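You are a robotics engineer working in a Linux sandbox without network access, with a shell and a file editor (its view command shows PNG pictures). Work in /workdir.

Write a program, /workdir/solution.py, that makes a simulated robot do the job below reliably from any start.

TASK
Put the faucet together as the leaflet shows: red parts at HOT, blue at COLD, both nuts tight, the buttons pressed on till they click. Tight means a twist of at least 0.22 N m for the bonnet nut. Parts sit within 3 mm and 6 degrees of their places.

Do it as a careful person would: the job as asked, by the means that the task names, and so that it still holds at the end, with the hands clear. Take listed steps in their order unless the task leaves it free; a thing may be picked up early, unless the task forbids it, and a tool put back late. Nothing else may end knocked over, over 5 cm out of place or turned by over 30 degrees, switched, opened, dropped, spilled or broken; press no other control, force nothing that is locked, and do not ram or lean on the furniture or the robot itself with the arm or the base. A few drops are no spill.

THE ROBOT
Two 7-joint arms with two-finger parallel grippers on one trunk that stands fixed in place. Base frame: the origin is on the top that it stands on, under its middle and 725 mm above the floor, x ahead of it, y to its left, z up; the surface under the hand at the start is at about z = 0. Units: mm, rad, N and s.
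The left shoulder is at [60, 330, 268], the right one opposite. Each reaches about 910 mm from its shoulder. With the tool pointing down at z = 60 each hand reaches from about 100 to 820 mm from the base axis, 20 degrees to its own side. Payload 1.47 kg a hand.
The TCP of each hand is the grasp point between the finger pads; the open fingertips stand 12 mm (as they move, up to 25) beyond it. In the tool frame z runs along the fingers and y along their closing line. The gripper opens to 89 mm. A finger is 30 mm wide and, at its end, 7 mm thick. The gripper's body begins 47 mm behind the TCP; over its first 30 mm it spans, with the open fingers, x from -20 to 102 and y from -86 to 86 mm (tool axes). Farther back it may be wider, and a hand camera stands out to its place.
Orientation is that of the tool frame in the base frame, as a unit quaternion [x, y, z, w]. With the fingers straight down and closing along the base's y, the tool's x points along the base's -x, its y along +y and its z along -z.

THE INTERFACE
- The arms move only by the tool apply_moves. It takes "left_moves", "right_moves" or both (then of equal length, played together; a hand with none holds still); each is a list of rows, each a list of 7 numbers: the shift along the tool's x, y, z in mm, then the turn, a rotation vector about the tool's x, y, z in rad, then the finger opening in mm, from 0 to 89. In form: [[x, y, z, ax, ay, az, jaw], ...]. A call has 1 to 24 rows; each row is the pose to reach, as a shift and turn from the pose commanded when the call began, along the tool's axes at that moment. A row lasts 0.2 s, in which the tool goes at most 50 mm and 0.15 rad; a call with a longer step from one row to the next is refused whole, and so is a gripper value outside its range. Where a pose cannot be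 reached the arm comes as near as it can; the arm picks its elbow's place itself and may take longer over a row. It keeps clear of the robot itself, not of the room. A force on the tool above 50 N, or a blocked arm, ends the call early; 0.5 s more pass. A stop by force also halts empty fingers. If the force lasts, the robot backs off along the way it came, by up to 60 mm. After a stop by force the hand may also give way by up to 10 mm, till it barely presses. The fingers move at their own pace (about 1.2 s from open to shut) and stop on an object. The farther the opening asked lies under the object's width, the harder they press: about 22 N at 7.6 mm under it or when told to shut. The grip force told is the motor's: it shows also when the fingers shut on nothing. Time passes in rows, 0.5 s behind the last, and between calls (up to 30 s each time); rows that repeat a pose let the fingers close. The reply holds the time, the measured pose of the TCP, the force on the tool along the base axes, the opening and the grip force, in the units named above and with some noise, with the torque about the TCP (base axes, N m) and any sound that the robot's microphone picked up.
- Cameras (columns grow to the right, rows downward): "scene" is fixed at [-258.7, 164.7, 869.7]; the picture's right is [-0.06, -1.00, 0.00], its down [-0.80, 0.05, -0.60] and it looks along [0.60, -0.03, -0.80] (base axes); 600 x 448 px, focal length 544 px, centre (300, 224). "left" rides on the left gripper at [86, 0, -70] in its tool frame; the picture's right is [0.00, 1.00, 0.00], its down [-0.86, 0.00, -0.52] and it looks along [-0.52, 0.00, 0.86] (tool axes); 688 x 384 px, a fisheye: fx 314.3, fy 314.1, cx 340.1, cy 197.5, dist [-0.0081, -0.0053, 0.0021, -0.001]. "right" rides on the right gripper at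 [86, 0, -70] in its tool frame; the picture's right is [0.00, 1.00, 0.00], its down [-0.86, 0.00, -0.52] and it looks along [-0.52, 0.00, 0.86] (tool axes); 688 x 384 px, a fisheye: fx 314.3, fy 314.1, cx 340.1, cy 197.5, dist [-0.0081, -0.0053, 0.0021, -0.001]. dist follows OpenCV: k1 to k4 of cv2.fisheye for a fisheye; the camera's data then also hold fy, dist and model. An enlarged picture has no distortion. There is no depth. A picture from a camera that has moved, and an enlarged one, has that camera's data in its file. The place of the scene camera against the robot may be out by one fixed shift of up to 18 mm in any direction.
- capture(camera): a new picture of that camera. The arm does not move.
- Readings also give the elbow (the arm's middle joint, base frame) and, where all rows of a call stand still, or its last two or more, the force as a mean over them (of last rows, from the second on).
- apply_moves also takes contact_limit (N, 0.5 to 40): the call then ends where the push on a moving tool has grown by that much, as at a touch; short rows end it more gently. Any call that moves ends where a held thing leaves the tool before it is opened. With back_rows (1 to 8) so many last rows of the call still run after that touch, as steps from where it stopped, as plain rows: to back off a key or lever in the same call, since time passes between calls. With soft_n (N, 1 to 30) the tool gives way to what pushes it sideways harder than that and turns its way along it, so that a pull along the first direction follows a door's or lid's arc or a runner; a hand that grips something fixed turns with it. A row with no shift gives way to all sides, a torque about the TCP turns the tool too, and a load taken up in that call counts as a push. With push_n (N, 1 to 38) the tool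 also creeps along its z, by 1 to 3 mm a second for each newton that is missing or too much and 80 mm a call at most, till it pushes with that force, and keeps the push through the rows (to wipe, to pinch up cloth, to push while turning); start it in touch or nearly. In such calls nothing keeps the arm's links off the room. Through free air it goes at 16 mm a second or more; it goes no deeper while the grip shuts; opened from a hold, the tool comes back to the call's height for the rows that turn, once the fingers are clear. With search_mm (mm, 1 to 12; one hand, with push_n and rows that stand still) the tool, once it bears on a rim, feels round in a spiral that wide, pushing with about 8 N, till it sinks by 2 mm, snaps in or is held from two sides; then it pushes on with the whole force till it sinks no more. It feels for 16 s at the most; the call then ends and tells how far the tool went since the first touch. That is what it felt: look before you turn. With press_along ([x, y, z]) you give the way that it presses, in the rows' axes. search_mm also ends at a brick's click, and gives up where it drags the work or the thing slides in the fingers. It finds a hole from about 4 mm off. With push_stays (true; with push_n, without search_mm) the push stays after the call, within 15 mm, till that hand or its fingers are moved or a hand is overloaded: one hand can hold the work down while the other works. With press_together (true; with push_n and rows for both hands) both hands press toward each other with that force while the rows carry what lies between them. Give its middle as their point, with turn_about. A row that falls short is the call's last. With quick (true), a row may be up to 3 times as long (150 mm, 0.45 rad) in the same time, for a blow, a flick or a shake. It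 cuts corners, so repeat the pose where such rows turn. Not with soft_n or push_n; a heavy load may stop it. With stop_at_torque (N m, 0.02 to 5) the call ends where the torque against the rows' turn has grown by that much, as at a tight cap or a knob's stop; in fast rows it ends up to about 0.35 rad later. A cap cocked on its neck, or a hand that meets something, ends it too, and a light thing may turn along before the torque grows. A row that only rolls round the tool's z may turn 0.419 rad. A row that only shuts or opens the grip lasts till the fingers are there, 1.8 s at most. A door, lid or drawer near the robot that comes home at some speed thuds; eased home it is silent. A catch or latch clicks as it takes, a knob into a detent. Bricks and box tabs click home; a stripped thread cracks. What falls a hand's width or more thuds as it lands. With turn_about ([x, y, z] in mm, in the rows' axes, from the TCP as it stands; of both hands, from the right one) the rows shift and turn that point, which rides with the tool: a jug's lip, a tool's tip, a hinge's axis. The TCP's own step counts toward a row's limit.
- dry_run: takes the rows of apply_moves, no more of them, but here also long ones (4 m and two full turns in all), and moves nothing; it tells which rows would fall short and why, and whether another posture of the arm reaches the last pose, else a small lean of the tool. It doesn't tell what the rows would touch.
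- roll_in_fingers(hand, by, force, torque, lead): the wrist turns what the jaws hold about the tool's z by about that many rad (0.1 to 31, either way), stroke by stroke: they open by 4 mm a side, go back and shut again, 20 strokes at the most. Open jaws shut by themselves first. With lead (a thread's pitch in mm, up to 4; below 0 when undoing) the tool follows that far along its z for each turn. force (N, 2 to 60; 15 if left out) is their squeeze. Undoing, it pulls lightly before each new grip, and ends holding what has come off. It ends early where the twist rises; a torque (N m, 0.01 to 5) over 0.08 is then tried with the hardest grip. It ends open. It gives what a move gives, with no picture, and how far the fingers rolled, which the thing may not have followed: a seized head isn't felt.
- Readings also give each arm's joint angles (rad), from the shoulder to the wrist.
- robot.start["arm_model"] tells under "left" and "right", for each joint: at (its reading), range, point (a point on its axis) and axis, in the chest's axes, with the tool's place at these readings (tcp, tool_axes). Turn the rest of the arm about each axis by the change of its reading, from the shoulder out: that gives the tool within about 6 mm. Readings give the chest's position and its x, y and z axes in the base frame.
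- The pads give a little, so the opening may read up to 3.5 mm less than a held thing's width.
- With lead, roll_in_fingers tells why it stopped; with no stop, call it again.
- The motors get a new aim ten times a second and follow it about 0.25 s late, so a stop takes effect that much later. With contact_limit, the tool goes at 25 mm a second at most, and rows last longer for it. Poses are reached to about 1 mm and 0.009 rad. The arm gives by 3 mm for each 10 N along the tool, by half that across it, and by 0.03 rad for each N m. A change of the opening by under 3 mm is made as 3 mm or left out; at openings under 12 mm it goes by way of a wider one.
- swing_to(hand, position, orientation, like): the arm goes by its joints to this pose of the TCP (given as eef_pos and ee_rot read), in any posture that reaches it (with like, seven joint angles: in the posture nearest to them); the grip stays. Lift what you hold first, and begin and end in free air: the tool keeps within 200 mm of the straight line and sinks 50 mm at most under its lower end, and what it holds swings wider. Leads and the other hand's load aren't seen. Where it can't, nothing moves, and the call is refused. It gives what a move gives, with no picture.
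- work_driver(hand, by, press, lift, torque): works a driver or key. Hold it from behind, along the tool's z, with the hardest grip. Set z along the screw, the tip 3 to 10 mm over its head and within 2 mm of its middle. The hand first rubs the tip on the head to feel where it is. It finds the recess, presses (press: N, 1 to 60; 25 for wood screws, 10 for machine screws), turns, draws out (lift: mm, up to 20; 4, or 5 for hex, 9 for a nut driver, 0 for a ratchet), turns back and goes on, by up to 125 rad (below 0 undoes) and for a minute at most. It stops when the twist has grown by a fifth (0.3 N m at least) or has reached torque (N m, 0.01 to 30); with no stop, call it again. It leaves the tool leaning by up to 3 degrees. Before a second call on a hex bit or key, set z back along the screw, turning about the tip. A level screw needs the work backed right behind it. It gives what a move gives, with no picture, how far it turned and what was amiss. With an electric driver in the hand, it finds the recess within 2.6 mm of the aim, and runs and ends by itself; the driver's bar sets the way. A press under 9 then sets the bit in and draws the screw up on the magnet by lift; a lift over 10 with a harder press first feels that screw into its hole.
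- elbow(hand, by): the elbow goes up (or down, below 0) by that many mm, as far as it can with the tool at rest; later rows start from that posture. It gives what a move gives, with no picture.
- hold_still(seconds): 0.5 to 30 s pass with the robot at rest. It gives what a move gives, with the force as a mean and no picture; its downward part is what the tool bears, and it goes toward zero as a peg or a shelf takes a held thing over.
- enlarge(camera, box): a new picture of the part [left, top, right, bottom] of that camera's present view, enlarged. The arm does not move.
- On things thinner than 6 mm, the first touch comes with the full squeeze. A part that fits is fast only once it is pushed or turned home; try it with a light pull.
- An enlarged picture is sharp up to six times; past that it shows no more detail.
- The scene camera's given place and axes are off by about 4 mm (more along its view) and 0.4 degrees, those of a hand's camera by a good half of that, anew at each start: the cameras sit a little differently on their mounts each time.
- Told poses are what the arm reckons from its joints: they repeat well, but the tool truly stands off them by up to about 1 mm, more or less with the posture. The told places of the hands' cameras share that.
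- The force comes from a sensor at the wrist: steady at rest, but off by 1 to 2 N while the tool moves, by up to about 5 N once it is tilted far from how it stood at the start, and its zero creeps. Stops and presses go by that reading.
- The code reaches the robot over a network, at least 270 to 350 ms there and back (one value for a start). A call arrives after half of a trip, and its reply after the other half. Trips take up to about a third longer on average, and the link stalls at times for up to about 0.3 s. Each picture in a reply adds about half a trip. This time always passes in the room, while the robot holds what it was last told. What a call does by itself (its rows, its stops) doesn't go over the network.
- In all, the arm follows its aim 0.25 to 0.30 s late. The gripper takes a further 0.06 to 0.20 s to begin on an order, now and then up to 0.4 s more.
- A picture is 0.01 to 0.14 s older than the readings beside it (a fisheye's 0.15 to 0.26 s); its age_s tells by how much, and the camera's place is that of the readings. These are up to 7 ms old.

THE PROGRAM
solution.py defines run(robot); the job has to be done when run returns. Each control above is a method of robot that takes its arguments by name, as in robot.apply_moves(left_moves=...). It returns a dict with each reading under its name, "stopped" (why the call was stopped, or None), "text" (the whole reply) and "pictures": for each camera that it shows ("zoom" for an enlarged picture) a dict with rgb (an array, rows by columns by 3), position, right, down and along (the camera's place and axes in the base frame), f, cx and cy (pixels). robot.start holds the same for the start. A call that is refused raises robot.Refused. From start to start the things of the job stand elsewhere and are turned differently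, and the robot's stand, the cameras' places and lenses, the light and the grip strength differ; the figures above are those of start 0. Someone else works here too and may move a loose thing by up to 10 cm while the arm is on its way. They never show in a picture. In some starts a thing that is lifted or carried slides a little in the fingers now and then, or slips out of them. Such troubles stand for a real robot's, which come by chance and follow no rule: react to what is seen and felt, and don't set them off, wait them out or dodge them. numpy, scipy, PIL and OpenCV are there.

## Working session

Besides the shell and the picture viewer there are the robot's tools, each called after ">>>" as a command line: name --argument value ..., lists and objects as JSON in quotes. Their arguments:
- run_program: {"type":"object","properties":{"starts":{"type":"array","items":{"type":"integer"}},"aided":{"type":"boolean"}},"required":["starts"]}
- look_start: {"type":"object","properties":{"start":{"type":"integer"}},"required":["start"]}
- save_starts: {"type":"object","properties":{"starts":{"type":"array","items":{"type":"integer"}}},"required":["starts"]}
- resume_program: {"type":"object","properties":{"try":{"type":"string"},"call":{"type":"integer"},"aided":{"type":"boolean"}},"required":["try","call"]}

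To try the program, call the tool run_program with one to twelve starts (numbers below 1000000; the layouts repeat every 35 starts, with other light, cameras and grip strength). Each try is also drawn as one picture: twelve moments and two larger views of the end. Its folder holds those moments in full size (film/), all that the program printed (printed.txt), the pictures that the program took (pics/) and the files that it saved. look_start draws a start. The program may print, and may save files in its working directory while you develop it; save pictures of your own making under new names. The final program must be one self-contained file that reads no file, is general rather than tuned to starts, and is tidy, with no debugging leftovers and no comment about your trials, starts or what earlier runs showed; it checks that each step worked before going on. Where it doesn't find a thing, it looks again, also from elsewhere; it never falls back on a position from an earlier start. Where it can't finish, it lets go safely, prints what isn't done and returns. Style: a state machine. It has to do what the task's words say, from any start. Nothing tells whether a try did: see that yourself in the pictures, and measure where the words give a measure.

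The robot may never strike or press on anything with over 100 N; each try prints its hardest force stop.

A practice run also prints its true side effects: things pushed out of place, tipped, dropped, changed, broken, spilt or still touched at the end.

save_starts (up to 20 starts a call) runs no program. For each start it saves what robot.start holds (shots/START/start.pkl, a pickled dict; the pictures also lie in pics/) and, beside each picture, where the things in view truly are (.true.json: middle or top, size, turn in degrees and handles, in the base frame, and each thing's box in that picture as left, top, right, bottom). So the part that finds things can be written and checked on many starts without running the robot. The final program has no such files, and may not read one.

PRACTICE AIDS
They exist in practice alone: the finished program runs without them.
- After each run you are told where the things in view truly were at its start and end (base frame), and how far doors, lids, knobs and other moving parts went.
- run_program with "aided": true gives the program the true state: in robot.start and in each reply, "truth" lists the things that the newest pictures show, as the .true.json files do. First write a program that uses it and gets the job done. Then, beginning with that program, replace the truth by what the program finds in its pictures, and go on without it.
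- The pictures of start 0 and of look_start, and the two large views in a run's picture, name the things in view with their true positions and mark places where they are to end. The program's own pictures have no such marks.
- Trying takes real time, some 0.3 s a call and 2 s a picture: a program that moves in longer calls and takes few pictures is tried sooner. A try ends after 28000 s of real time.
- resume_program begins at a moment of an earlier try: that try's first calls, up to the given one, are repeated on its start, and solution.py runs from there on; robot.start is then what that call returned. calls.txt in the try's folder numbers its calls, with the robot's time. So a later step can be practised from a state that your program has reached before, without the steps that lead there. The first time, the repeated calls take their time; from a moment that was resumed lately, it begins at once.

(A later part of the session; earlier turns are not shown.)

```bash
cd /workdir/dev; cat p9_job.py
```

```text
# --------------------------------------------------------------------------
# Taking stock of the loose parts
# --------------------------------------------------------------------------

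def locate(part, view, hidden, place, reach):
    """Sets a resting part's pose by an enlarged view; returns the match, or None if the part isn't there."""
    rests = part.looks.rests[1:] if part.looks is ROD.shape and part.level <= BOARD_TOP else part.looks.rests
    match = fit_resting(part.looks, part.paint, view, hidden, at_height(place, part.level), rests, reach)
    note("locate", part, match)  #dev
    if not match.credible(part.looks):
        return None
    part.pose = match.pose
    if part.kind is BUTTON and part.level_axis():
        middle = part.middle()
        yaw = read_letter(view, middle + BUTTON.shape.middle, part.paint)
        part.lettered = yaw is not None
        axes = spin(yaw) if part.lettered else turn([0.0, math.pi, 0.0])
        part.pose = BUTTON.shape.resting(axes, at_height(middle, part.level))
    return match


def identify(bench, arm, wide, pixel, kinds):
    """The part that shows at a pixel of the wide view, or None."""
    places = bench.levels(wide, pixel)
    if not places:
        return None
    long = kinds[0][0] is ROD
    view, hidden = arm.zoom(places[0] + 10 * UP, 90 if long else 62)
    found = []
    for (kind, paint), place in itertools.product(kinds, places):
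        part = Part(kind, paint, None, place[2])
        match = locate(part, view, hidden, place, 40 if long else 25)
        if match:
            found.append((match.score + 0.01 * kind.shape.size, part))
    return max(found, key=lambda item: item[0])[1] if found else None


def take_stock(bench, arm, look, feet):
    """Adds the things in the arm's wide view to those that are known."""
    for pixel, kinds, area in bench.spot(look, feet):
        if bench.knows(look.view, pixel):
            continue
        part = identify(bench, arm, look.view, pixel, kinds) if area < 2400 else None
        if part is None and kinds[0][1] and area > 1000:
            bench.note_stranger(look.view, pixel)
            note("stranger", look.view.on_level(pixel, 40), area)  #dev
        elif part and all(apart(part.middle(), other.middle()) > 14 for other in bench.loose):
            bench.loose.append(part)
            note("found", part, part.middle(), round(math.degrees(part.pose.tilt())), round(area))  #dev


# --------------------------------------------------------------------------
# The job
# --------------------------------------------------------------------------

class Job:
    """Each state does its piece of the work and returns the next state; a Setback leads to recover."""

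    STATIONS = ((330, 170, 540), (250, 170, 560), (430, 170, 560))
    PATIENCE = 14
    TORQUES = (0.34, 0.34, 0.28)

    def __init__(self, robot):
        self.robot = robot
        self.arms = [Arm(robot, "left", 1), Arm(robot, "right", -1)]
        self.bench = self.mover = self.planner = self.steps = None
        self.arm = self.part = self.grasp = self.hint = None
        self.attempts, self.tight = 0, False

    @property
    def step(self):
        return self.steps[0]

    # ---- states that look

    def survey(self):
        """Finds the faucet, the leaflet, the block and the parts from above."""
        looks = [Colours(arm.view(arm.lens)) for arm in self.arms]
        for x, y, z in self.STATIONS:
            for arm in 2 * sorted(self.arms, key=lambda arm: arm.sign * arm.tool.origin[1]):
                axes = pointing_down(math.pi, LOOK_DOWN)
                station = Pose([x, arm.sign * y, z] - axes @ arm.mount.origin, axes)
                if np.linalg.norm(station.origin - arm.tool.origin) > 5:
                    with contextlib.suppress(self.robot.Refused):
                        arm.swing(station, arm.posture(station))
            looks += [Colours(arm.capture()) for arm in self.arms]
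            faucet, hot = find_faucet(looks) or (None, None)
            leaflet = faucet and find_leaflet(looks, faucet)
            block = faucet and find_block(looks, near(faucet.origin, 600) & ~near(faucet.world([*BOARD_MIDDLE, 0]), 120))
            if leaflet and block:
                break
        else:
            raise Setback("the faucet, its leaflet or the block isn't in sight")
        note("survey", faucet.origin, math.degrees(faucet.yaw), hot, block.origin, leaflet.origin)  #dev
        self.bench = Bench(faucet, leaflet, block, looks)
        self.mover = Mover(self.robot, self.arms, self.bench)
        self.planner = Planner(self.mover)
        sides = ((hot, "HOT"), (-hot, "COLD"))
        self.steps = [Step(kind, *side) for kind in KINDS[:-1] for side in sides] + [Step(ROD, 0, "the middle")]
        self.bench.note_rod()
        for arm, look in zip(self.arms, looks[-2:]):
            take_stock(self.bench, arm, look, [other.foot() for other in self.arms])
        return self.sight_seats

    def sight_seats(self):
        """Each arm finds the seats from several sides, and with them how its camera sits."""
        for arm in self.arms:
            if arm.faucet is None:
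                self.arm = arm
                arm.mount_error, arm.faucet = self.seats_by(arm)
                self.bench.faucet = arm.faucet
        self.look_round(lambda: not self.bench.lacks(), self.bench.faucet.origin, 350, 6)
        return self.choose

    def search(self):
        """Looks for the step's part, first where it was last."""
        bench = self.bench
        bench.unseen = bench.open_ground()
        hint = bench.faucet.origin if self.hint is None else self.hint
        if not self.look_round(lambda: any(map(self.step.takes, bench.loose)), hint, 200, 10):
            self.step.setbacks += 3
            raise Setback(f"the part for the {self.step} isn't in sight")
        return self.choose

    # ---- states that fetch a part

    def choose(self):
        """Picks out the next part and a grip on it."""
        if not self.steps or self.step.setbacks >= self.PATIENCE:
            return self.finish
        least = self.grasp_margin()
        hemmed = self.planner.hemmed_in(self.steps)
        self.grasp = hemmed and self.planner.best_grasp([hemmed], None, self.arm, least)
        if self.grasp:
            return self.pick
        parts = [part for part in self.bench.loose if self.step.takes(part)]
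        if not parts:
            return self.search
        self.grasp = self.planner.best_grasp(parts, self.step, self.arm, least)
        if self.grasp is None:
            self.forget(parts[0])
            raise Setback(f"there is no way to grip the {parts[0]}")
        return self.pick

    def pick(self):
        """Looks at the part from close by, grips it and lifts it."""
        grasp, step = self.grasp, self.step
        arm, part = self.arm, self.part = grasp.arm, grasp.part
        wanted = step if step.takes(part) else None
        arm.grip(grasp.opening)
        step.shunned.append(grasp)
        self.mover.travel(arm, grasp.hover)
        step.shunned.pop()
        if not part.engaged():
            self.sight_part(arm, part)
        grasp = self.grasp = grasp.renewed()
        if not grasp.approach(self.mover.room(part), self.grasp_margin() - 1) or not self.planner.leads_on(grasp, wanted):
            raise Setback(f"the {part} needs another grip")
        arm.grip(grasp.opening)
        way = arm.way(grasp.tool, 5, grasp.hover)
        reached = arm.follow(arm.way(way[1]) + way[2:] + [grasp.tool], contact_limit=6)
        self.forget(part)
        if not reached:
            step.shunned.append(grasp)
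            arm.go(grasp.hover)
            raise Setback(f"the hand didn't get down to the {part}")
        tool = arm.tool
        arm.grip(0)
        if not -4.5 < arm.width - grasp.width < 4 and not (part.kind is CARTRIDGE and 5 < arm.width < 12):
            arm.grip(grasp.opening)
            arm.go(grasp.hover)
            raise Setback(f"the fingers didn't close on the {part}")
        arm.held, arm.held_width, arm.in_hand = part, arm.width, grasp.in_hand(tool)
        self.attempts, self.tight = 0, False
        self.sight_grip(arm)
        if part.looks is not part.kind.shape:
            part.looks, self.bench.rod_in_sleeve = part.kind.shape, False
        arm.go(grasp.hover, step=15)
        self.mover.rise(arm, HOVER)
        return self.insert if wanted and grasp.direct() else self.set_down

    def set_down(self):
        """Puts the held part upright on a free spot, to be gripped anew."""
        arm, part = self.arm, self.part
        self.inspect(arm)
        tool = self.planner.resting_place(arm, part, arm.in_hand, arm.width)
        if tool is None:
            raise Setback(f"there is no place to set the {part} down")
        self.mover.travel(arm, tool.moved(60 * UP))
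        arm.follow([tool.moved(z * UP) for z in (35, 20, 14, 11, 8, 6, 4, 2, 0, -1)], contact_limit=3)
        pose, part.level, part.mounted = arm.tool.carrying(arm.in_hand), 0.0, False
        if pose.tilt() < part.kind.tipping + 0.1:
            pose = pose.turned(unit(np.cross(pose.axes[:, 2], UP) + 1e-9) * pose.tilt(), pose.world(part.kind.shape.middle))
        part.pose = part.kind.shape.resting(pose.axes, at_height(pose.world(part.kind.shape.middle), 0))
        arm.let_go()
        arm.go(arm.aim.moved(70 * UP), step=20)
        self.bench.loose.append(part)
        self.step.setbacks += 0.5
        return self.choose

    # ---- states that fit a part

    def insert(self):
        """Lowers the held part into or onto its place."""
        arm, kind = self.arm, self.step.kind
        self.attempts += 1
        self.line_up(arm)
        self.inspect(arm)
        tool = self.line_up(arm)
        entry = kind.entry - kind.rest
        heights = {*(entry + np.array([16, 12, 8, 5, 2.5, 0, -2, -4])), *np.arange(-5, 10, 2.0), *np.arange(9, entry, 3.5)}
        arm.go(tool.moved((entry + 20) * UP))
        arm.follow([tool.moved(z * UP) for z in sorted(heights, reverse=True)], contact_limit=4)
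        note("excess", self.excess())  #dev
        arm.heard = ""
        if self.excess() > 1.5:
            arm.push(8, search_mm=4)
            note("excess after search", self.excess())  #dev
            if self.excess() < entry - 2:
                arm.go(Pose(arm.aim.origin, tool.axes), contact_limit=6)
        if self.excess() > {NUT: 3.0, BUTTON: 2.0}.get(kind, 10.0):
            raise Setback(f"the {self.step} doesn't go down")
        self.part.pose = Pose(self.step.place(arm.faucet, kind.home), tool.axes @ arm.in_hand.axes)
        return {NUT: self.tighten, BUTTON: self.click}.get(kind, self.check)

    def tighten(self):
        """Runs the nut down its thread and twists it tight."""
        arm = self.arm
        arm.push(4, rows=2)
        centred = self.over_place(arm, NUT.rest + NUT.floor)
        if np.linalg.norm(centred.origin - arm.tool.origin) > 2 or arm.aim.tilt() < math.pi - 0.03:
            arm.let_go()
            arm.go(centred, step=3, contact_limit=6)
        self.tight = any(arm.screw(24, torque=torque) for torque in self.TORQUES)
        return self.check

    def loosen(self):
        """Runs a nut that is cocked or slack back off its thread, to be put on anew."""
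        arm, part = self.arm, self.part
        arm.grip(2 * NUT.shape.radius + PLAY)
        arm.go(self.over_place(arm, part.level + NUT.floor), step=5, contact_limit=6)
        arm.screw(-24)
        arm.let_go()
        part.pose, part.level = Pose(self.step.place(arm.faucet, NUT.rest), part.pose.axes), NUT.rest
        raise Setback(f"the {self.step} didn't get tight")

    def click(self):
        """Presses the button on."""
        self.press(self.arm, (9, 13))
        note("heard", self.arm.heard)  #dev
        return self.check

    def check(self):
        """Lets go of the part and feels whether it is home."""
        arm, step, part = self.arm, self.step, self.part
        kind = step.kind
        if arm.held:
            arm.let_go()
        self.mover.rise(arm, kind.home + kind.shape.height + 60)
        log_truth(arm, part, part.pose)  #dev
        excess = self.feel_top(arm)
        note("check", part, "felt", excess)  #dev
        if kind is BUTTON and excess is not None and abs(excess) < 5:
            self.press(arm, (12, 20))
            excess = min(excess, 0.0) if "snap" in arm.heard else excess
        self.mover.rise(arm, HOVER)
        if excess is None or excess < -4:
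            self.hint = part.middle()
            raise Setback(f"the {step} isn't there")
        if excess < 1.7 and (self.tight or kind is not NUT):
            self.bench.placed.append(part)
            self.steps.pop(0)
            self.hint = None
            return self.choose
        part.pose, part.level, part.mounted = part.pose.moved(excess * UP), kind.home + excess, True
        self.bench.loose.append(part)
        if kind is NUT and part.engaged():
            return self.loosen
        if kind is CARTRIDGE:
            part.pose = part.pose.turned(QUARTER * UP, part.pose.origin)
        raise Setback(f"the {step} sits {excess:.1f} mm high")

    # ---- states for trouble and for the end

    def after(self, setback):
        """The state that follows a setback."""
        print(f"Setback: {setback}.")
        if not self.steps:
            return self.finish
        arm, step = self.arm, self.step
        step.setbacks += 1
        if isinstance(setback, Dropped):
            self.hint, arm.held, arm.heard = arm.tool.carrying(arm.in_hand).origin, None, ""
            if step.takes(self.part) and apart(self.hint, step.place(arm.faucet, 0)) < 10:
                self.part.pose = step.result(arm.faucet).pose
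                return self.check
        return self.recover if step.setbacks < self.PATIENCE else self.give_up

    def recover(self):
        """Gets the hand into free air and takes the step up again."""
        arm = self.arm
        if arm and arm.held:
            self.mover.rise(arm, HOVER)
            return self.insert if 0 < self.attempts < 3 else self.set_down
        if arm:
            self.mover.rise(arm, 100)
        return self.choose if all(arm.faucet for arm in self.arms) else self.sight_seats

    def give_up(self):
        """Sets down what is still held: on a free spot, or else right below the hand."""
        arm = self.arm
        if arm and arm.held:
            with self.whatever_happens():
                self.mover.rise(arm, HOVER)
                self.set_down()
        if arm and arm.held:
            with self.whatever_happens():
                arm.go(Pose(at_height(arm.aim.origin, 0), arm.aim.axes), step=5, contact_limit=3)
            with self.whatever_happens():
                arm.let_go()
        return self.finish

    def finish(self):
        """Takes the hands clear and tells what is left to do."""
        for arm in self.arms if self.bench else ():
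            other = self.mover.other(arm)
            with self.whatever_happens():
                if not arm.parked:
                    self.mover.rise(arm, HOVER)
                    self.mover.park(arm, self.mover.parking_places(arm, other.solids(other.joints)))
        if self.steps == []:
            print("The faucet is put together.")
        else:
            print("Not done:", ", ".join(map(str, self.steps or ["the whole faucet"])))

    # ---- pieces of the states

    def whatever_happens(self):
        return contextlib.suppress(Setback, self.robot.Refused)

    def grasp_margin(self):
        return 1.5 if self.step.setbacks < 3 else -1.5

    def forget(self, part):
        self.bench.loose.remove(part)
        self.hint = part.middle()

    def seats_by(self, arm):
        """The error in the mount of the arm's camera, and the faucet's frame as that arm finds it."""
        faucet, room, sightings = self.bench.faucet, self.mover.room(), []
        outward = bearing(faucet.origin - arm.chain.shoulder)
        for yaw, height in ((135, 230), (45, 190), (-45, 230), (-135, 190), (-90, 230), (0, 190), (90, 230), (150, 190)):
            tool = Pose(faucet.world([0, 0, height]), pointing_down(outward + arm.sign * math.radians(yaw)))
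            if fits(arm, room, tool, 89, 15) is None:
                continue
            self.mover.travel(arm, tool)
            picture = arm.enlarge(faucet.world([0, 0, SEAT_TOP]), 78)
            view = arm.view(picture)
            for side in (1, -1):
                bore = find_bore(view, faucet.world([0, side * SEAT_OFFSET, SEAT_TOP]), faucet.yaw)
                if bore is not None:
                    sightings.append((picture, arm.tool.axes, side, view.project(bore)))
            found = len(sightings) >= 7 and calibrate(sightings, faucet)
            if found:
                return found
        raise Setback(f"the {arm.name} camera doesn't make out the seats")

    def look_round(self, content, hint, spread, looks):
        """Looks at unseen ground round the hint till content() holds."""
        bench = self.bench
        for _ in range(looks):
            place = None if content() else bench.next_sight(hint, spread)
            if place is None:
                break
            for self.arm, tool in itertools.islice(self.mover.vantages(place, self.arm), 3):
                with contextlib.suppress(Setback):
                    self.mover.travel(self.arm, tool)
                    self.look(self.arm)
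                    break
        return content()

    def look(self, arm):
        """Takes stock of what the arm's camera shows."""
        bench = self.bench
        arm.grip(89)
        look = Colours(arm.capture())
        block = bench.rod_in_sleeve and ROD in bench.lacks() and find_block([look], near(bench.block.origin, 150))
        if block:
            bench.block = block
            bench.note_rod()
        take_stock(bench, arm, look, [other.foot() for other in self.arms])

    def sight_part(self, arm, part):
        """Renews the pose of the part that the hand hovers over."""
        before = part.pose
        view, hidden = arm.zoom(part.middle(), part.kind.shape.size + 22)
        if not locate(part, view, hidden, part.middle(), 18):
            self.forget(part)
            raise Setback(f"the {part} is no longer where it was")
        if abs(part.pose.tilt() - before.tilt()) > 0.5:
            raise Setback(f"the {part} lies otherwise than it seemed")

    def sight_grip(self, arm):
        """Sees how the part has come to sit in the fingers, before it is lifted."""
        shape, expected = arm.held.looks, arm.tool.carrying(arm.in_hand)
        view, hidden = arm.zoom(expected.world(shape.middle), shape.size + 14)
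        pose, support = fit_gripped(shape, view, hidden, arm.tool, arm.width, expected)
        note("gripped", support, (pose.origin - expected.origin) @ arm.tool.axes)  #dev
        if support > 0.55:
            arm.in_hand = arm.tool.inverse().carrying(pose)

    def inspect(self, arm):
        """Sees whether the part has slid in the fingers, and how."""
        part, former = arm.held, arm.tool.carrying(arm.in_hand)
        shape = part.kind.shape
        view, hidden = arm.zoom(former.world(shape.middle), shape.size + 14)
        pivot = former.world(part.kind.grip * UP)
        part.pose = fit_carried(shape, part.paint, view, hidden, arm.tool, arm.width, former, pivot)
        log_truth(arm, part, part.pose)  #dev
        note("carried", (part.pose.world(part.kind.grip * UP) - pivot) @ arm.tool.axes, np.degrees(rotvec(part.pose.axes @ former.axes.T) @ arm.tool.axes))  #dev
        arm.in_hand = arm.tool.inverse().carrying(part.pose)

    def line_up(self, arm):
        """Brings the held part over its place; returns the tool's pose that puts it there."""
        goal = self.planner.placing(arm, arm.held, arm.in_hand, arm.width, self.step)
        if goal is None:
            self.attempts = 0
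            raise Setback(f"the hand has no room at the {self.step}")
        tool = goal.carrying(arm.in_hand.inverse())
        hover = tool.moved((HOVER - self.step.kind.rest) * UP)
        if np.linalg.norm(hover.origin - arm.aim.origin) > 25 or np.linalg.norm(rotvec(hover.axes.T @ arm.aim.axes)) > 0.3:
            self.mover.travel(arm, hover)
        return tool

    def excess(self):
        """How far the held part is above the height at which it should come to rest."""
        return self.arm.tool.carrying(self.arm.in_hand).origin[2] - self.step.kind.rest

    def over_place(self, arm, height):
        """The upright pose of the tool with the fingertips at a height over the step's place."""
        return Pose(self.step.place(arm.faucet, height + tip_depth(arm.width)), pointing_down(yaw_of(arm.aim.axes)))

    def feel_top(self, arm):
        """How far the top of the step's part is above its due height, or None if the fingertips meet nothing."""
        kind = self.step.kind
        arm.grip(kind.straddle)
        tool = self.over_place(arm, kind.home + kind.shape.height)
        arm.go(tool.moved(60 * UP))
        met = not arm.follow([tool.moved(z * UP) for z in (*range(55, 9, -5), *range(8, -6, -2))], contact_limit=3)
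        return arm.tool.origin[2] - tool.origin[2] if met else None

    def press(self, arm, forces):
        """Presses with one force after the other till a snap is heard."""
        for force in forces:
            if "snap" not in arm.heard:
                arm.push(force, rows=4)


def run(robot):
    job = Job(robot)
    log_start(job)  #dev
    state = job.survey
    while state:
        note("STATE", getattr(state, "__name__", ""), job.steps and job.step)  #dev
        try:
            state = state()
        except (Setback, robot.Refused) as setback:
            note("SETBACK", setback)  #dev
            state = job.after(setback)
```

```bash
cd /workdir/dev; cat lib.py t_drop.py par.sh build.py devlog.py ed.py summ.py; cat t_plan.py
```

```text
import glob,pickle,json,sys,os
from util import load
for _f in sorted(glob.glob('/workdir/dev/p[0-9]_*.py')): exec(compile(open(_f).read(),_f,'exec'))
from PIL import Image
os.environ.setdefault('DEVLOG','/tmp/devlog.txt'); exec(open('/workdir/dev/devlog.py').read())
np.set_printoptions(precision=2,suppress=True,linewidth=200)
def truth(k):
    T={}
    for c in ['scene','left','right']:
        for t in json.load(open(f'/workdir/shots/{k}/pics/000_{c}.true.json'))['things']: T[(t['name'],tuple(t['centre']))]=t
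    return list(T.values())
def save(name,im): Image.fromarray(im).save('/workdir/pics/'+name+'.png')
def tile(ims,cols):
    h=max(i.shape[0] for i in ims);w=max(i.shape[1] for i in ims)
    S=np.zeros((h*((len(ims)+cols-1)//cols),w*cols,3),np.uint8)
    for i,m in enumerate(ims):
        if m.ndim==2: m=np.dstack([m]*3)
        S[i//cols*h:i//cols*h+m.shape[0],i%cols*w:i%cols*w+m.shape[1]]=m
    return S
def survey_views(k):
    d=(glob.glob(f'/workdir/runs/006_start{k}')+glob.glob(f'/workdir/runs/007_start{k}'))[0]
    s=pickle.load(open(f'/workdir/shots/{k}/start.pkl','rb'))
    return [View(s['pictures'][c]) for c in('left','right')]+[View(load(sorted(glob.glob(d+f'/pics/*_{c}.png'))[-1])) for c in('left','right')]
def corrected(v,p):
    w=View.__new__(View); w.__dict__=dict(v.__dict__); p=np.array(p); w.position=v.position+v.axes@p[:3]; w.axes=v.axes@turn(p[3:6]); return w
def draw(v,im,P,col=(0,255,0),closed=True):
    cv2.polylines(im,[np.round(v.project(P)*16).astype(np.int32)],closed,col,1,cv2.LINE_AA,4)
CAL0=[2.08,-1.26,-0.66,0,np.radians(.09),0]; F0=Frame([376.08,48.54,0],np.radians(135.1))
CAL19=[-1.1989, 1.807, 2.8013, 0.0063, -0.0028, -0.001]; F19=Frame([375.3,49.74,0],2.3557)
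def outl(im,lab,col=(0,255,0)):
    e=(lab!=np.roll(lab,1,0))|(lab!=np.roll(lab,1,1)); im=im.copy(); im[e]=col; return im
def crop(im,u,h):
    x,y=int(u[0]),int(u[1]); p=cv2.copyMakeBorder(im,h,h,h,h,cv2.BORDER_CONSTANT); return p[y:y+2*h,x:x+2*h]
def gam(im,g=.7): return (255*(im/255.)**g).astype(np.uint8)

def show_fit(v,shape,pose,txt='',h=None,size=400,g=.7):
    im=gam(v.rgb,g).copy(); P,N=outline(shape,pose,v)
    for u in v.project(P): cv2.circle(im,(int(round(u[0]*16)),int(round(u[1]*16))),12,(0,255,0),-1,cv2.LINE_AA,4)
    c=pose.world(shape.middle); h=h or int(v.scale(c)*(shape.size+6))
    im=cv2.resize(crop(im,np.clip(v.project(c),0,v.size-1),h),(size,size),interpolation=cv2.INTER_AREA if 2*h>size else cv2.INTER_CUBIC)
    for i,t in enumerate(txt.split('\n')): cv2.putText(im,t,(3,13+14*i),0,.42,(255,255,0),1,cv2.LINE_AA)
    return im


def zooms(run):
    d='/workdir/runs/'+run; Z=pickle.load(open(d+'/zooms.pkl','rb')); fs=sorted(glob.glob(d+'/pics/*zoom*.png'))
    if len(Z)!=len(fs): print('zoom count differs',run,len(Z),len(fs))
    for z,f in zip(Z,fs):
        z['file']=f; z['tool']=Pose(*z['tool'])
    return Z[:len(fs)]
def zview(z):
    v=corrected_view(load(z['file']),z['tool'].axes,z['err'])
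    a=Arm.__new__(Arm); a.width=z['width']; a.tool=z['tool']
    return v,a.fingers_in(v)

def drops(pattern='014_*'):
    out=[]
    for d in sorted(glob.glob('/workdir/runs/'+pattern)):
        if not os.path.exists(d+'/drops.pkl'): continue
        run=d.split('/')[-1]; rec=pickle.load(open(d+'/drops.pkl','rb')); Z={z['n']:z for z in zooms(run)}
        for i,e in enumerate(rec['drops']):
            if e['centre'] is None or e['centre'][2]<0: continue
            e.update(run=run,i=i,z=Z.get(e['zoom']),F=Frame(*rec['faucet']),B=Frame(*rec['block']),L=Frame(*rec['leaflet']),centre=np.array(e['centre'],float),k=int(run.split('start')[1]))
            e['tag']='%s.%d %s'%(run.split('start')[1],i,e['kind']); out.append(e)
    return out

KIND={k.name:k for k in KINDS}
def fake_bench(F,B,L):
    b=Bench.__new__(Bench); b.faucet,b.block,b.leaflet=F,B,L; b.loose=[];b.placed=[];b.strangers=[]; b.rod_in_sleeve=False
    b.back=F.local(L.world([[-LEAFLET_HALF[0],s*LEAFLET_HALF[1],0] for s in(1,-1)]))[:,0].min()
    b.points=np.dstack([*np.meshgrid(GRID_X,GRID_Y,indexing="ij"),np.zeros((len(GRID_X),len(GRID_Y)))]); b.unseen=np.ones(b.points.shape[:2],bool); return b
def fake_arm(z,held=None):
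    a=Arm.__new__(Arm); a.width=z['width']; a.tool=z['tool']; a.mount_error=z['err']; a.held=held; a.enlarge=lambda *x:load(z['file']); return a
from lib import *
import time
rng=np.random.default_rng(0); ims=[]
D=drops(); D=D[int(sys.argv[1])::int(sys.argv[2])]
for e in D:
    if not e['z']: continue
    b=fake_bench(e['F'],e['B'],e['L']); c=e['centre']; l=e['F'].local(c); kind=KIND[e['kind']]
    if c[2]>50 and abs(abs(l[1])-51)<3 and abs(l[0])<7: continue
    cu=b.closeup(fake_arm(e['z']),c,62,e['paint']); level=40 if c[2]>40 else 0; t=time.time()
    off=rng.uniform(-15,15,3); rests=kind.shape.rests[1:] if kind is ROD else kind.shape.rests
    m=cu.fit_resting(kind.shape,at_height(c+off,level),rests,30); t1=time.time()-t
    err=m.pose.world(kind.shape.middle)-c; ok=np.linalg.norm(err)<3.5 and abs(math.degrees(m.pose.tilt())-e['truth']['tilt'])<8
    s='%-15s z%3d t%3d %s err %s t%3.0f sup %.2f fill %.2f alone %.2f %.1fs'%(e['tag'],c[2],e['truth']['tilt'],'ok ' if ok and m.credible() else 'BAD',err.round(0),math.degrees(m.pose.tilt()),m.support,m.filled,m.alone,t1)
    if not ok or m.support<.75:
        t=time.time(); a=cu.fit_leaning(kind.shape,at_height(c+off,level+15),30); err=a.pose.world(kind.shape.middle)-c
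        s+=' | lean err %s t%3.0f sup %.2f fill %.2f alone %.2f %.1fs'%(err.round(0),math.degrees(a.pose.tilt()),a.support,a.filled,a.alone,time.time()-t)
        ims+=[show_fit(cu.view,kind.shape,p.pose,e['tag']+' %.2f'%p.support,size=220) for p in (m,a)]
    print(s,flush=True)
pickle.dump(ims,open('/tmp/ims%s.pkl'%sys.argv[1],'wb'))
#!/bin/bash
# par.sh script args : runs "script 0 2 args" and "script 1 2 args" side by side
s=$1; shift; export OMP_NUM_THREADS=1
timeout 560 python3 $s 0 2 "$@" > /tmp/o0 2>&1 & timeout 560 python3 $s 1 2 "$@" > /tmp/o1 2>&1; wait; cat /tmp/o0 /tmp/o1
import glob,sys,re
src=''.join(open(f).read() for f in sorted(glob.glob('/workdir/dev/p[0-9]_*.py')))
if sys.argv[1:2]==['final']:
    src=''.join(l for l in src.splitlines(True) if not l.rstrip().endswith('#dev'))
    src=re.sub(r'\n{4,}','\n\n\n',src).rstrip()+'\n'
else:
    src+='\n\n'+open('/workdir/dev/devlog.py').read()
    for extra in sys.argv[2:]: src+='\n\n'+open(extra).read()
open('/workdir/solution.py','w').write(src); compile(src,'solution.py','exec'); print(len(src.splitlines()),'lines')
import pickle, os, time
np.set_printoptions(precision=2, suppress=True, linewidth=220)
_LOG = {"file": None, "t": 0.0, "zooms": [], "job": None, "n": 0}
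_T0 = time.time()
def note(*a):
    _LOG["lines"] = _LOG.get("lines", 0) + 1
    if "DEVLOG" not in os.environ and (time.time() - _T0 > 2700 or _LOG["lines"] > 30000): raise SystemExit("watchdog")
    if _LOG["file"] is None: _LOG["file"] = open(os.environ.get("DEVLOG", "log.txt"), "w")
    f = lambda x: "%.2f" % x if isinstance(x, (float, np.floating)) else str(x)
    _LOG["file"].write("%6.1f " % _LOG["t"] + " ".join(map(f, a)) + "\n"); _LOG["file"].flush()
def log_start(job): _LOG["job"] = job
def log_reply(arm, r):
    _LOG["t"] = r.get("time_s", _LOG["t"]); n = arm.name
    std = ("time_s", "left_", "right_", "chest", "stopped")
    extra = [l for l in r.get("text", "").split("\n") if l and not l.startswith(std)][:4]
    note("   ->", arm.tool.origin, "yaw %.1f" % math.degrees(yaw_of(arm.tool.axes)), "w", arm.width, "f", r[n + "_wrist_force"], "Tz", r[n + "_torque"][2], "q3", arm.joints[2], (r.get("stopped") or "")[:160], [e[:150] for e in extra] or "")
def log_zoom(arm, pic, point):
    _LOG["n"] += 1
    note("zoom", _LOG["n"], arm.name, np.asarray(point))
    _LOG["zooms"].append(dict(n=_LOG["n"], arm=arm.name, tool=(arm.tool.origin, arm.tool.axes), width=arm.width, err=arm.mount_error, point=np.asarray(point),
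        held=arm.held and (arm.held.kind.name, arm.held.paint, arm.in_hand.origin, arm.in_hand.axes), position=np.array(pic["position"])))
    pickle.dump(_LOG["zooms"], open("zooms.pkl", "wb"))
def log_truth(arm, part, expected):
    if "truth" not in arm.robot.start: return
    mid = expected.world(part.kind.shape.middle)
    T = arm.robot.capture(camera=arm.name).get("truth", [])
    note("TRUTH expected", mid, "yaw %.1f" % math.degrees(bearing(expected.axes[:, 0])), [(t["name"], t["centre"], t["yaw"], t["tilt"]) for t in T if apart(t["centre"], mid) < 25])
def edit(f,*pairs):
    s=open(f).read()
    for a,b in zip(pairs[::2],pairs[1::2]):
        assert s.count(a)==1,(f,a,s.count(a)); s=s.replace(a,b)
    open(f,'w').write(s)
def between(f,a,b,new):
    s=open(f).read(); assert s.count(a)==1,(a,s.count(a)); i=s.index(a); j=s.index(b,i+len(a)) if b else len(s)
    open(f,'w').write(s[:i]+new+s[j:])
import sys,re,glob
for d in sorted(sum((glob.glob('/workdir/runs/'+a) for a in sys.argv[1:]),[])):
    L=open(d+'/log.txt').read().splitlines(); print('==',d.split('/')[-1],L[-1][:7])
    felt=[];turned=[];step=''
    for l in L:
        t,_,r=l.strip().partition(' ')
        if r.startswith('STATE'): step=r[6:]
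        if r.startswith('SETBACK'): print('  ',t,step,'|',r[:150])
        elif r.startswith('excess') and (float(r.split()[-1])>1.5 or 'search' in r or float(r.split()[-1])<-1.5): print('  ',t,step,'|',r)
        elif r.startswith(('carried','gripped')):
            v=[float(x) for x in re.findall(r'-?\d+\.\d*',r)]
            if r[0]=='c' and max(map(abs,v))>.9 or r[0]=='g' and (v[0]<.65 or max(map(abs,v[1:]))>2): print('  ',t,step,'|',r)
        elif r.startswith('steady') and float(r.split()[1])<.65: print('  ',t,step,'|',r)
        elif r.startswith('TRUTH'):
            e=[float(x) for x in re.search(r'\[([^\]]*)\]',r).group(1).split()]; c=[[float(x) for x in m.split(',')] for m in re.findall(r"', \[([^\]]*)\]",r)]
            d=min((sum((a-b)**2 for a,b in zip(e,x))**.5 for x in c),default=99)
            if d>2.3: print('  ',t,step,'| off %.1f'%d,r[:170])
        elif r.startswith('check'): felt.append(r.split()[-1])
        elif r.startswith('turned'): turned.append(r[-9:-2] if 'rose to the torque' in r else r)
        elif r.startswith('stranger'): print('  ',t,r)
        elif r.startswith('heard') and 'snap' not in r: print('  ',t,'no snap')
        elif r.startswith('calibrate'):
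            res=[abs(float(x)) for x in r[r.rfind('[')+1:-1].split()]
            if max(res)>.4: print('  ',t,'calib res',max(res),len(res)//2)
        elif r.startswith('->') or ' -> ' in l[:14]:
            x=r[r.find('q3')+8:]
            x=re.sub(r'.(left|right) joints allow[^\]]*\].,? ?','',x); x=re.sub(r"stopped in row \d+ \(\w+ hand\): the force on the tool changed by as much as was asked[^\[]*",'',x).strip()
            if len(x)>4 and not re.search(r'heard: snap.\]|fingers rolled|mean|since the first touch|twist at the',x): print('  ',t,step,'|',x[:200])
    print('   felt',' '.join(felt),'| turned',turned)
from lib import *
import time
class Refused(Exception): pass
class Mock:
    Refused=Refused
    def __init__(s,k):
        s.start=pickle.load(open(f'/workdir/shots/{k}/start.pkl','rb')); s.start.pop('truth',None); s.st={k:v for k,v in s.start.items() if k.startswith(('left_','right_'))}; s.t=0; s.swings=0; s.job=None; s.bad=[]
    def rep(s,**k): return dict(s.st,time_s=s.t,stopped=None,text='',**k) if 'stopped' not in k else dict(s.st,time_s=s.t,**k)
    def put(s,h,p,R,q): s.st[h+'_eef_pos']=np.array(p); s.st[h+'_ee_rot']=Rotation.from_matrix(R).as_quat(); s.st[h+'_joint angles']=q
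    def swing_to(s,hand,position,orientation,like):
        s.t+=1.2+1.0*np.abs(np.array(like)-s.st[hand+'_joint angles']).max(); s.swings+=1; s.put(hand,position,Rotation.from_quat(orientation).as_matrix(),np.array(like)); return s.rep()
    def apply_moves(s,left_moves=None,right_moves=None,**o):
        h='left' if left_moves else 'right'; rows=np.array(left_moves or right_moves); arm=s.job.arms[h=='right']
        d=np.diff(np.vstack([np.zeros(7),rows]),axis=0); assert np.linalg.norm(d[:,:3],axis=1).max()<=50 and np.linalg.norm(d[:,3:6],axis=1).max()<=.15 and len(rows)<=24
        g=arm.aim.carrying(Pose(rows[-1,:3],turn(rows[-1,3:6]))); stop=None
        if 'contact_limit' in o and arm.held and apart(g.carrying(arm.in_hand).origin,s.job.step.place(arm.faucet,0))<3 and len(rows)>5: g=g.moved(5*UP); stop='touch'
        q=arm.chain.posture(g.origin,g.axes,arm.joints)
        if q is None: s.bad.append(('unreach',g.origin)); q=arm.joints
        s.put(h,g.origin,g.axes,q); s.t+=.8+.2*len(rows)
        j=rows[-1,6]; s.st[h+'_width']=j if j else s.job.grasp.width
        return s.rep(stopped=stop,text='')
    def roll_in_fingers(s,hand,**k): s.st[hand+'_width']=58; s.t+=90; return s.rep(stopped='twist',text='fingers rolled: 19')
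NAMES={'cartridge':CARTRIDGE,'nut':NUT,'handle':HANDLE,'button':BUTTON,'rod':ROD}
class J(Job):
    def survey(s):
        looks=[Colours(v) for v in survey_views(s.k)]
        for arm in s.arms:
            axes=pointing_down(math.pi,LOOK_DOWN); st=Pose([330,arm.sign*170,540]-axes@arm.mount.origin,axes); arm.swing(st,arm.posture(st))
        F,hot=find_faucet(looks); Lf=find_leaflet(looks,F); B=find_block(looks,near(F.origin,600)&~near(F.world([25,0,0]),120))
        s.bench=Bench(F,Lf,B,looks); sides=((hot,'HOT'),(-hot,'COLD')); s.mover=Mover(s.robot,s.arms,s.bench); s.planner=Planner(s.mover)
        s.steps=[Step(kind,*side) for kind in KINDS[:-1] for side in sides]+[Step(ROD,0,'the middle')]; s.bench.note_rod()
        for t in truth(s.k):
            n=t['name'].split(); kind=NAMES.get(n[-1])
            if kind and kind is not ROD:
                ax=spin(math.radians(t['yaw'])) if not t['tilt'] else spin(math.radians(-55))@turn([0,math.radians(t['tilt']),0])
                p=Part(kind,n[0] if n[0] in('red','blue') else None,kind.shape.resting(ax,at_height(t['centre'],0))); p.lettered=kind is BUTTON; s.bench.loose.append(p)
        return s.sight_seats
    def seats_by(s,arm):
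        F=s.bench.faucet; out=bearing(F.origin-arm.chain.shoulder)
        for yaw,h in ((135,230),(45,190),(-45,230),(-135,190)):
            tool=Pose(F.world([0,0,h]),pointing_down(out+arm.sign*math.radians(yaw)))
            if fits(arm,s.mover.room(),tool,89,15) is None: print('   calib pose bad',arm.name,yaw)
            else: s.mover.travel(arm,tool)
        return np.zeros(6),F
    def sight_part(s,*a): pass
    def sight_grip(s,*a): pass
    def inspect(s,arm): arm.held.pose=arm.tool.carrying(arm.in_hand)
    def excess(s): return 0
    def check(s):
        s.arm.held and s.arm.let_go(); s.mover.rise(s.arm,HOVER); s.bench.placed.append(s.part); s.steps.pop(0); return s.choose
    def search(s): return s.finish
    def pick(s):
        g=s.grasp; s.out.append('%s%s%s(%.0f)'%(g.arm.name[0].upper(),g.part.kind.name[0],'' if g.direct() else ' p%.0f s%.0f'%(math.degrees(g.pitch),g.shift),g.gap)); return Job.pick(s)
def go(k,edit=None):
    t=time.time(); r=Mock(k); j=J(r); j.k=k; j.out=[]; r.job=j; st=j.survey
    while st:
        try: st=st()
        except Setback as e: st=j.after(e)
        if edit and j.bench: edit(j); edit=None
    print(k,' '.join(j.out),'sim %.0f swings %d cpu %.0f'%(r.t,r.swings,time.time()-t),r.bad or '')
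if __name__=='__main__':
    for k in map(int,sys.argv[1:]): go(k)
```

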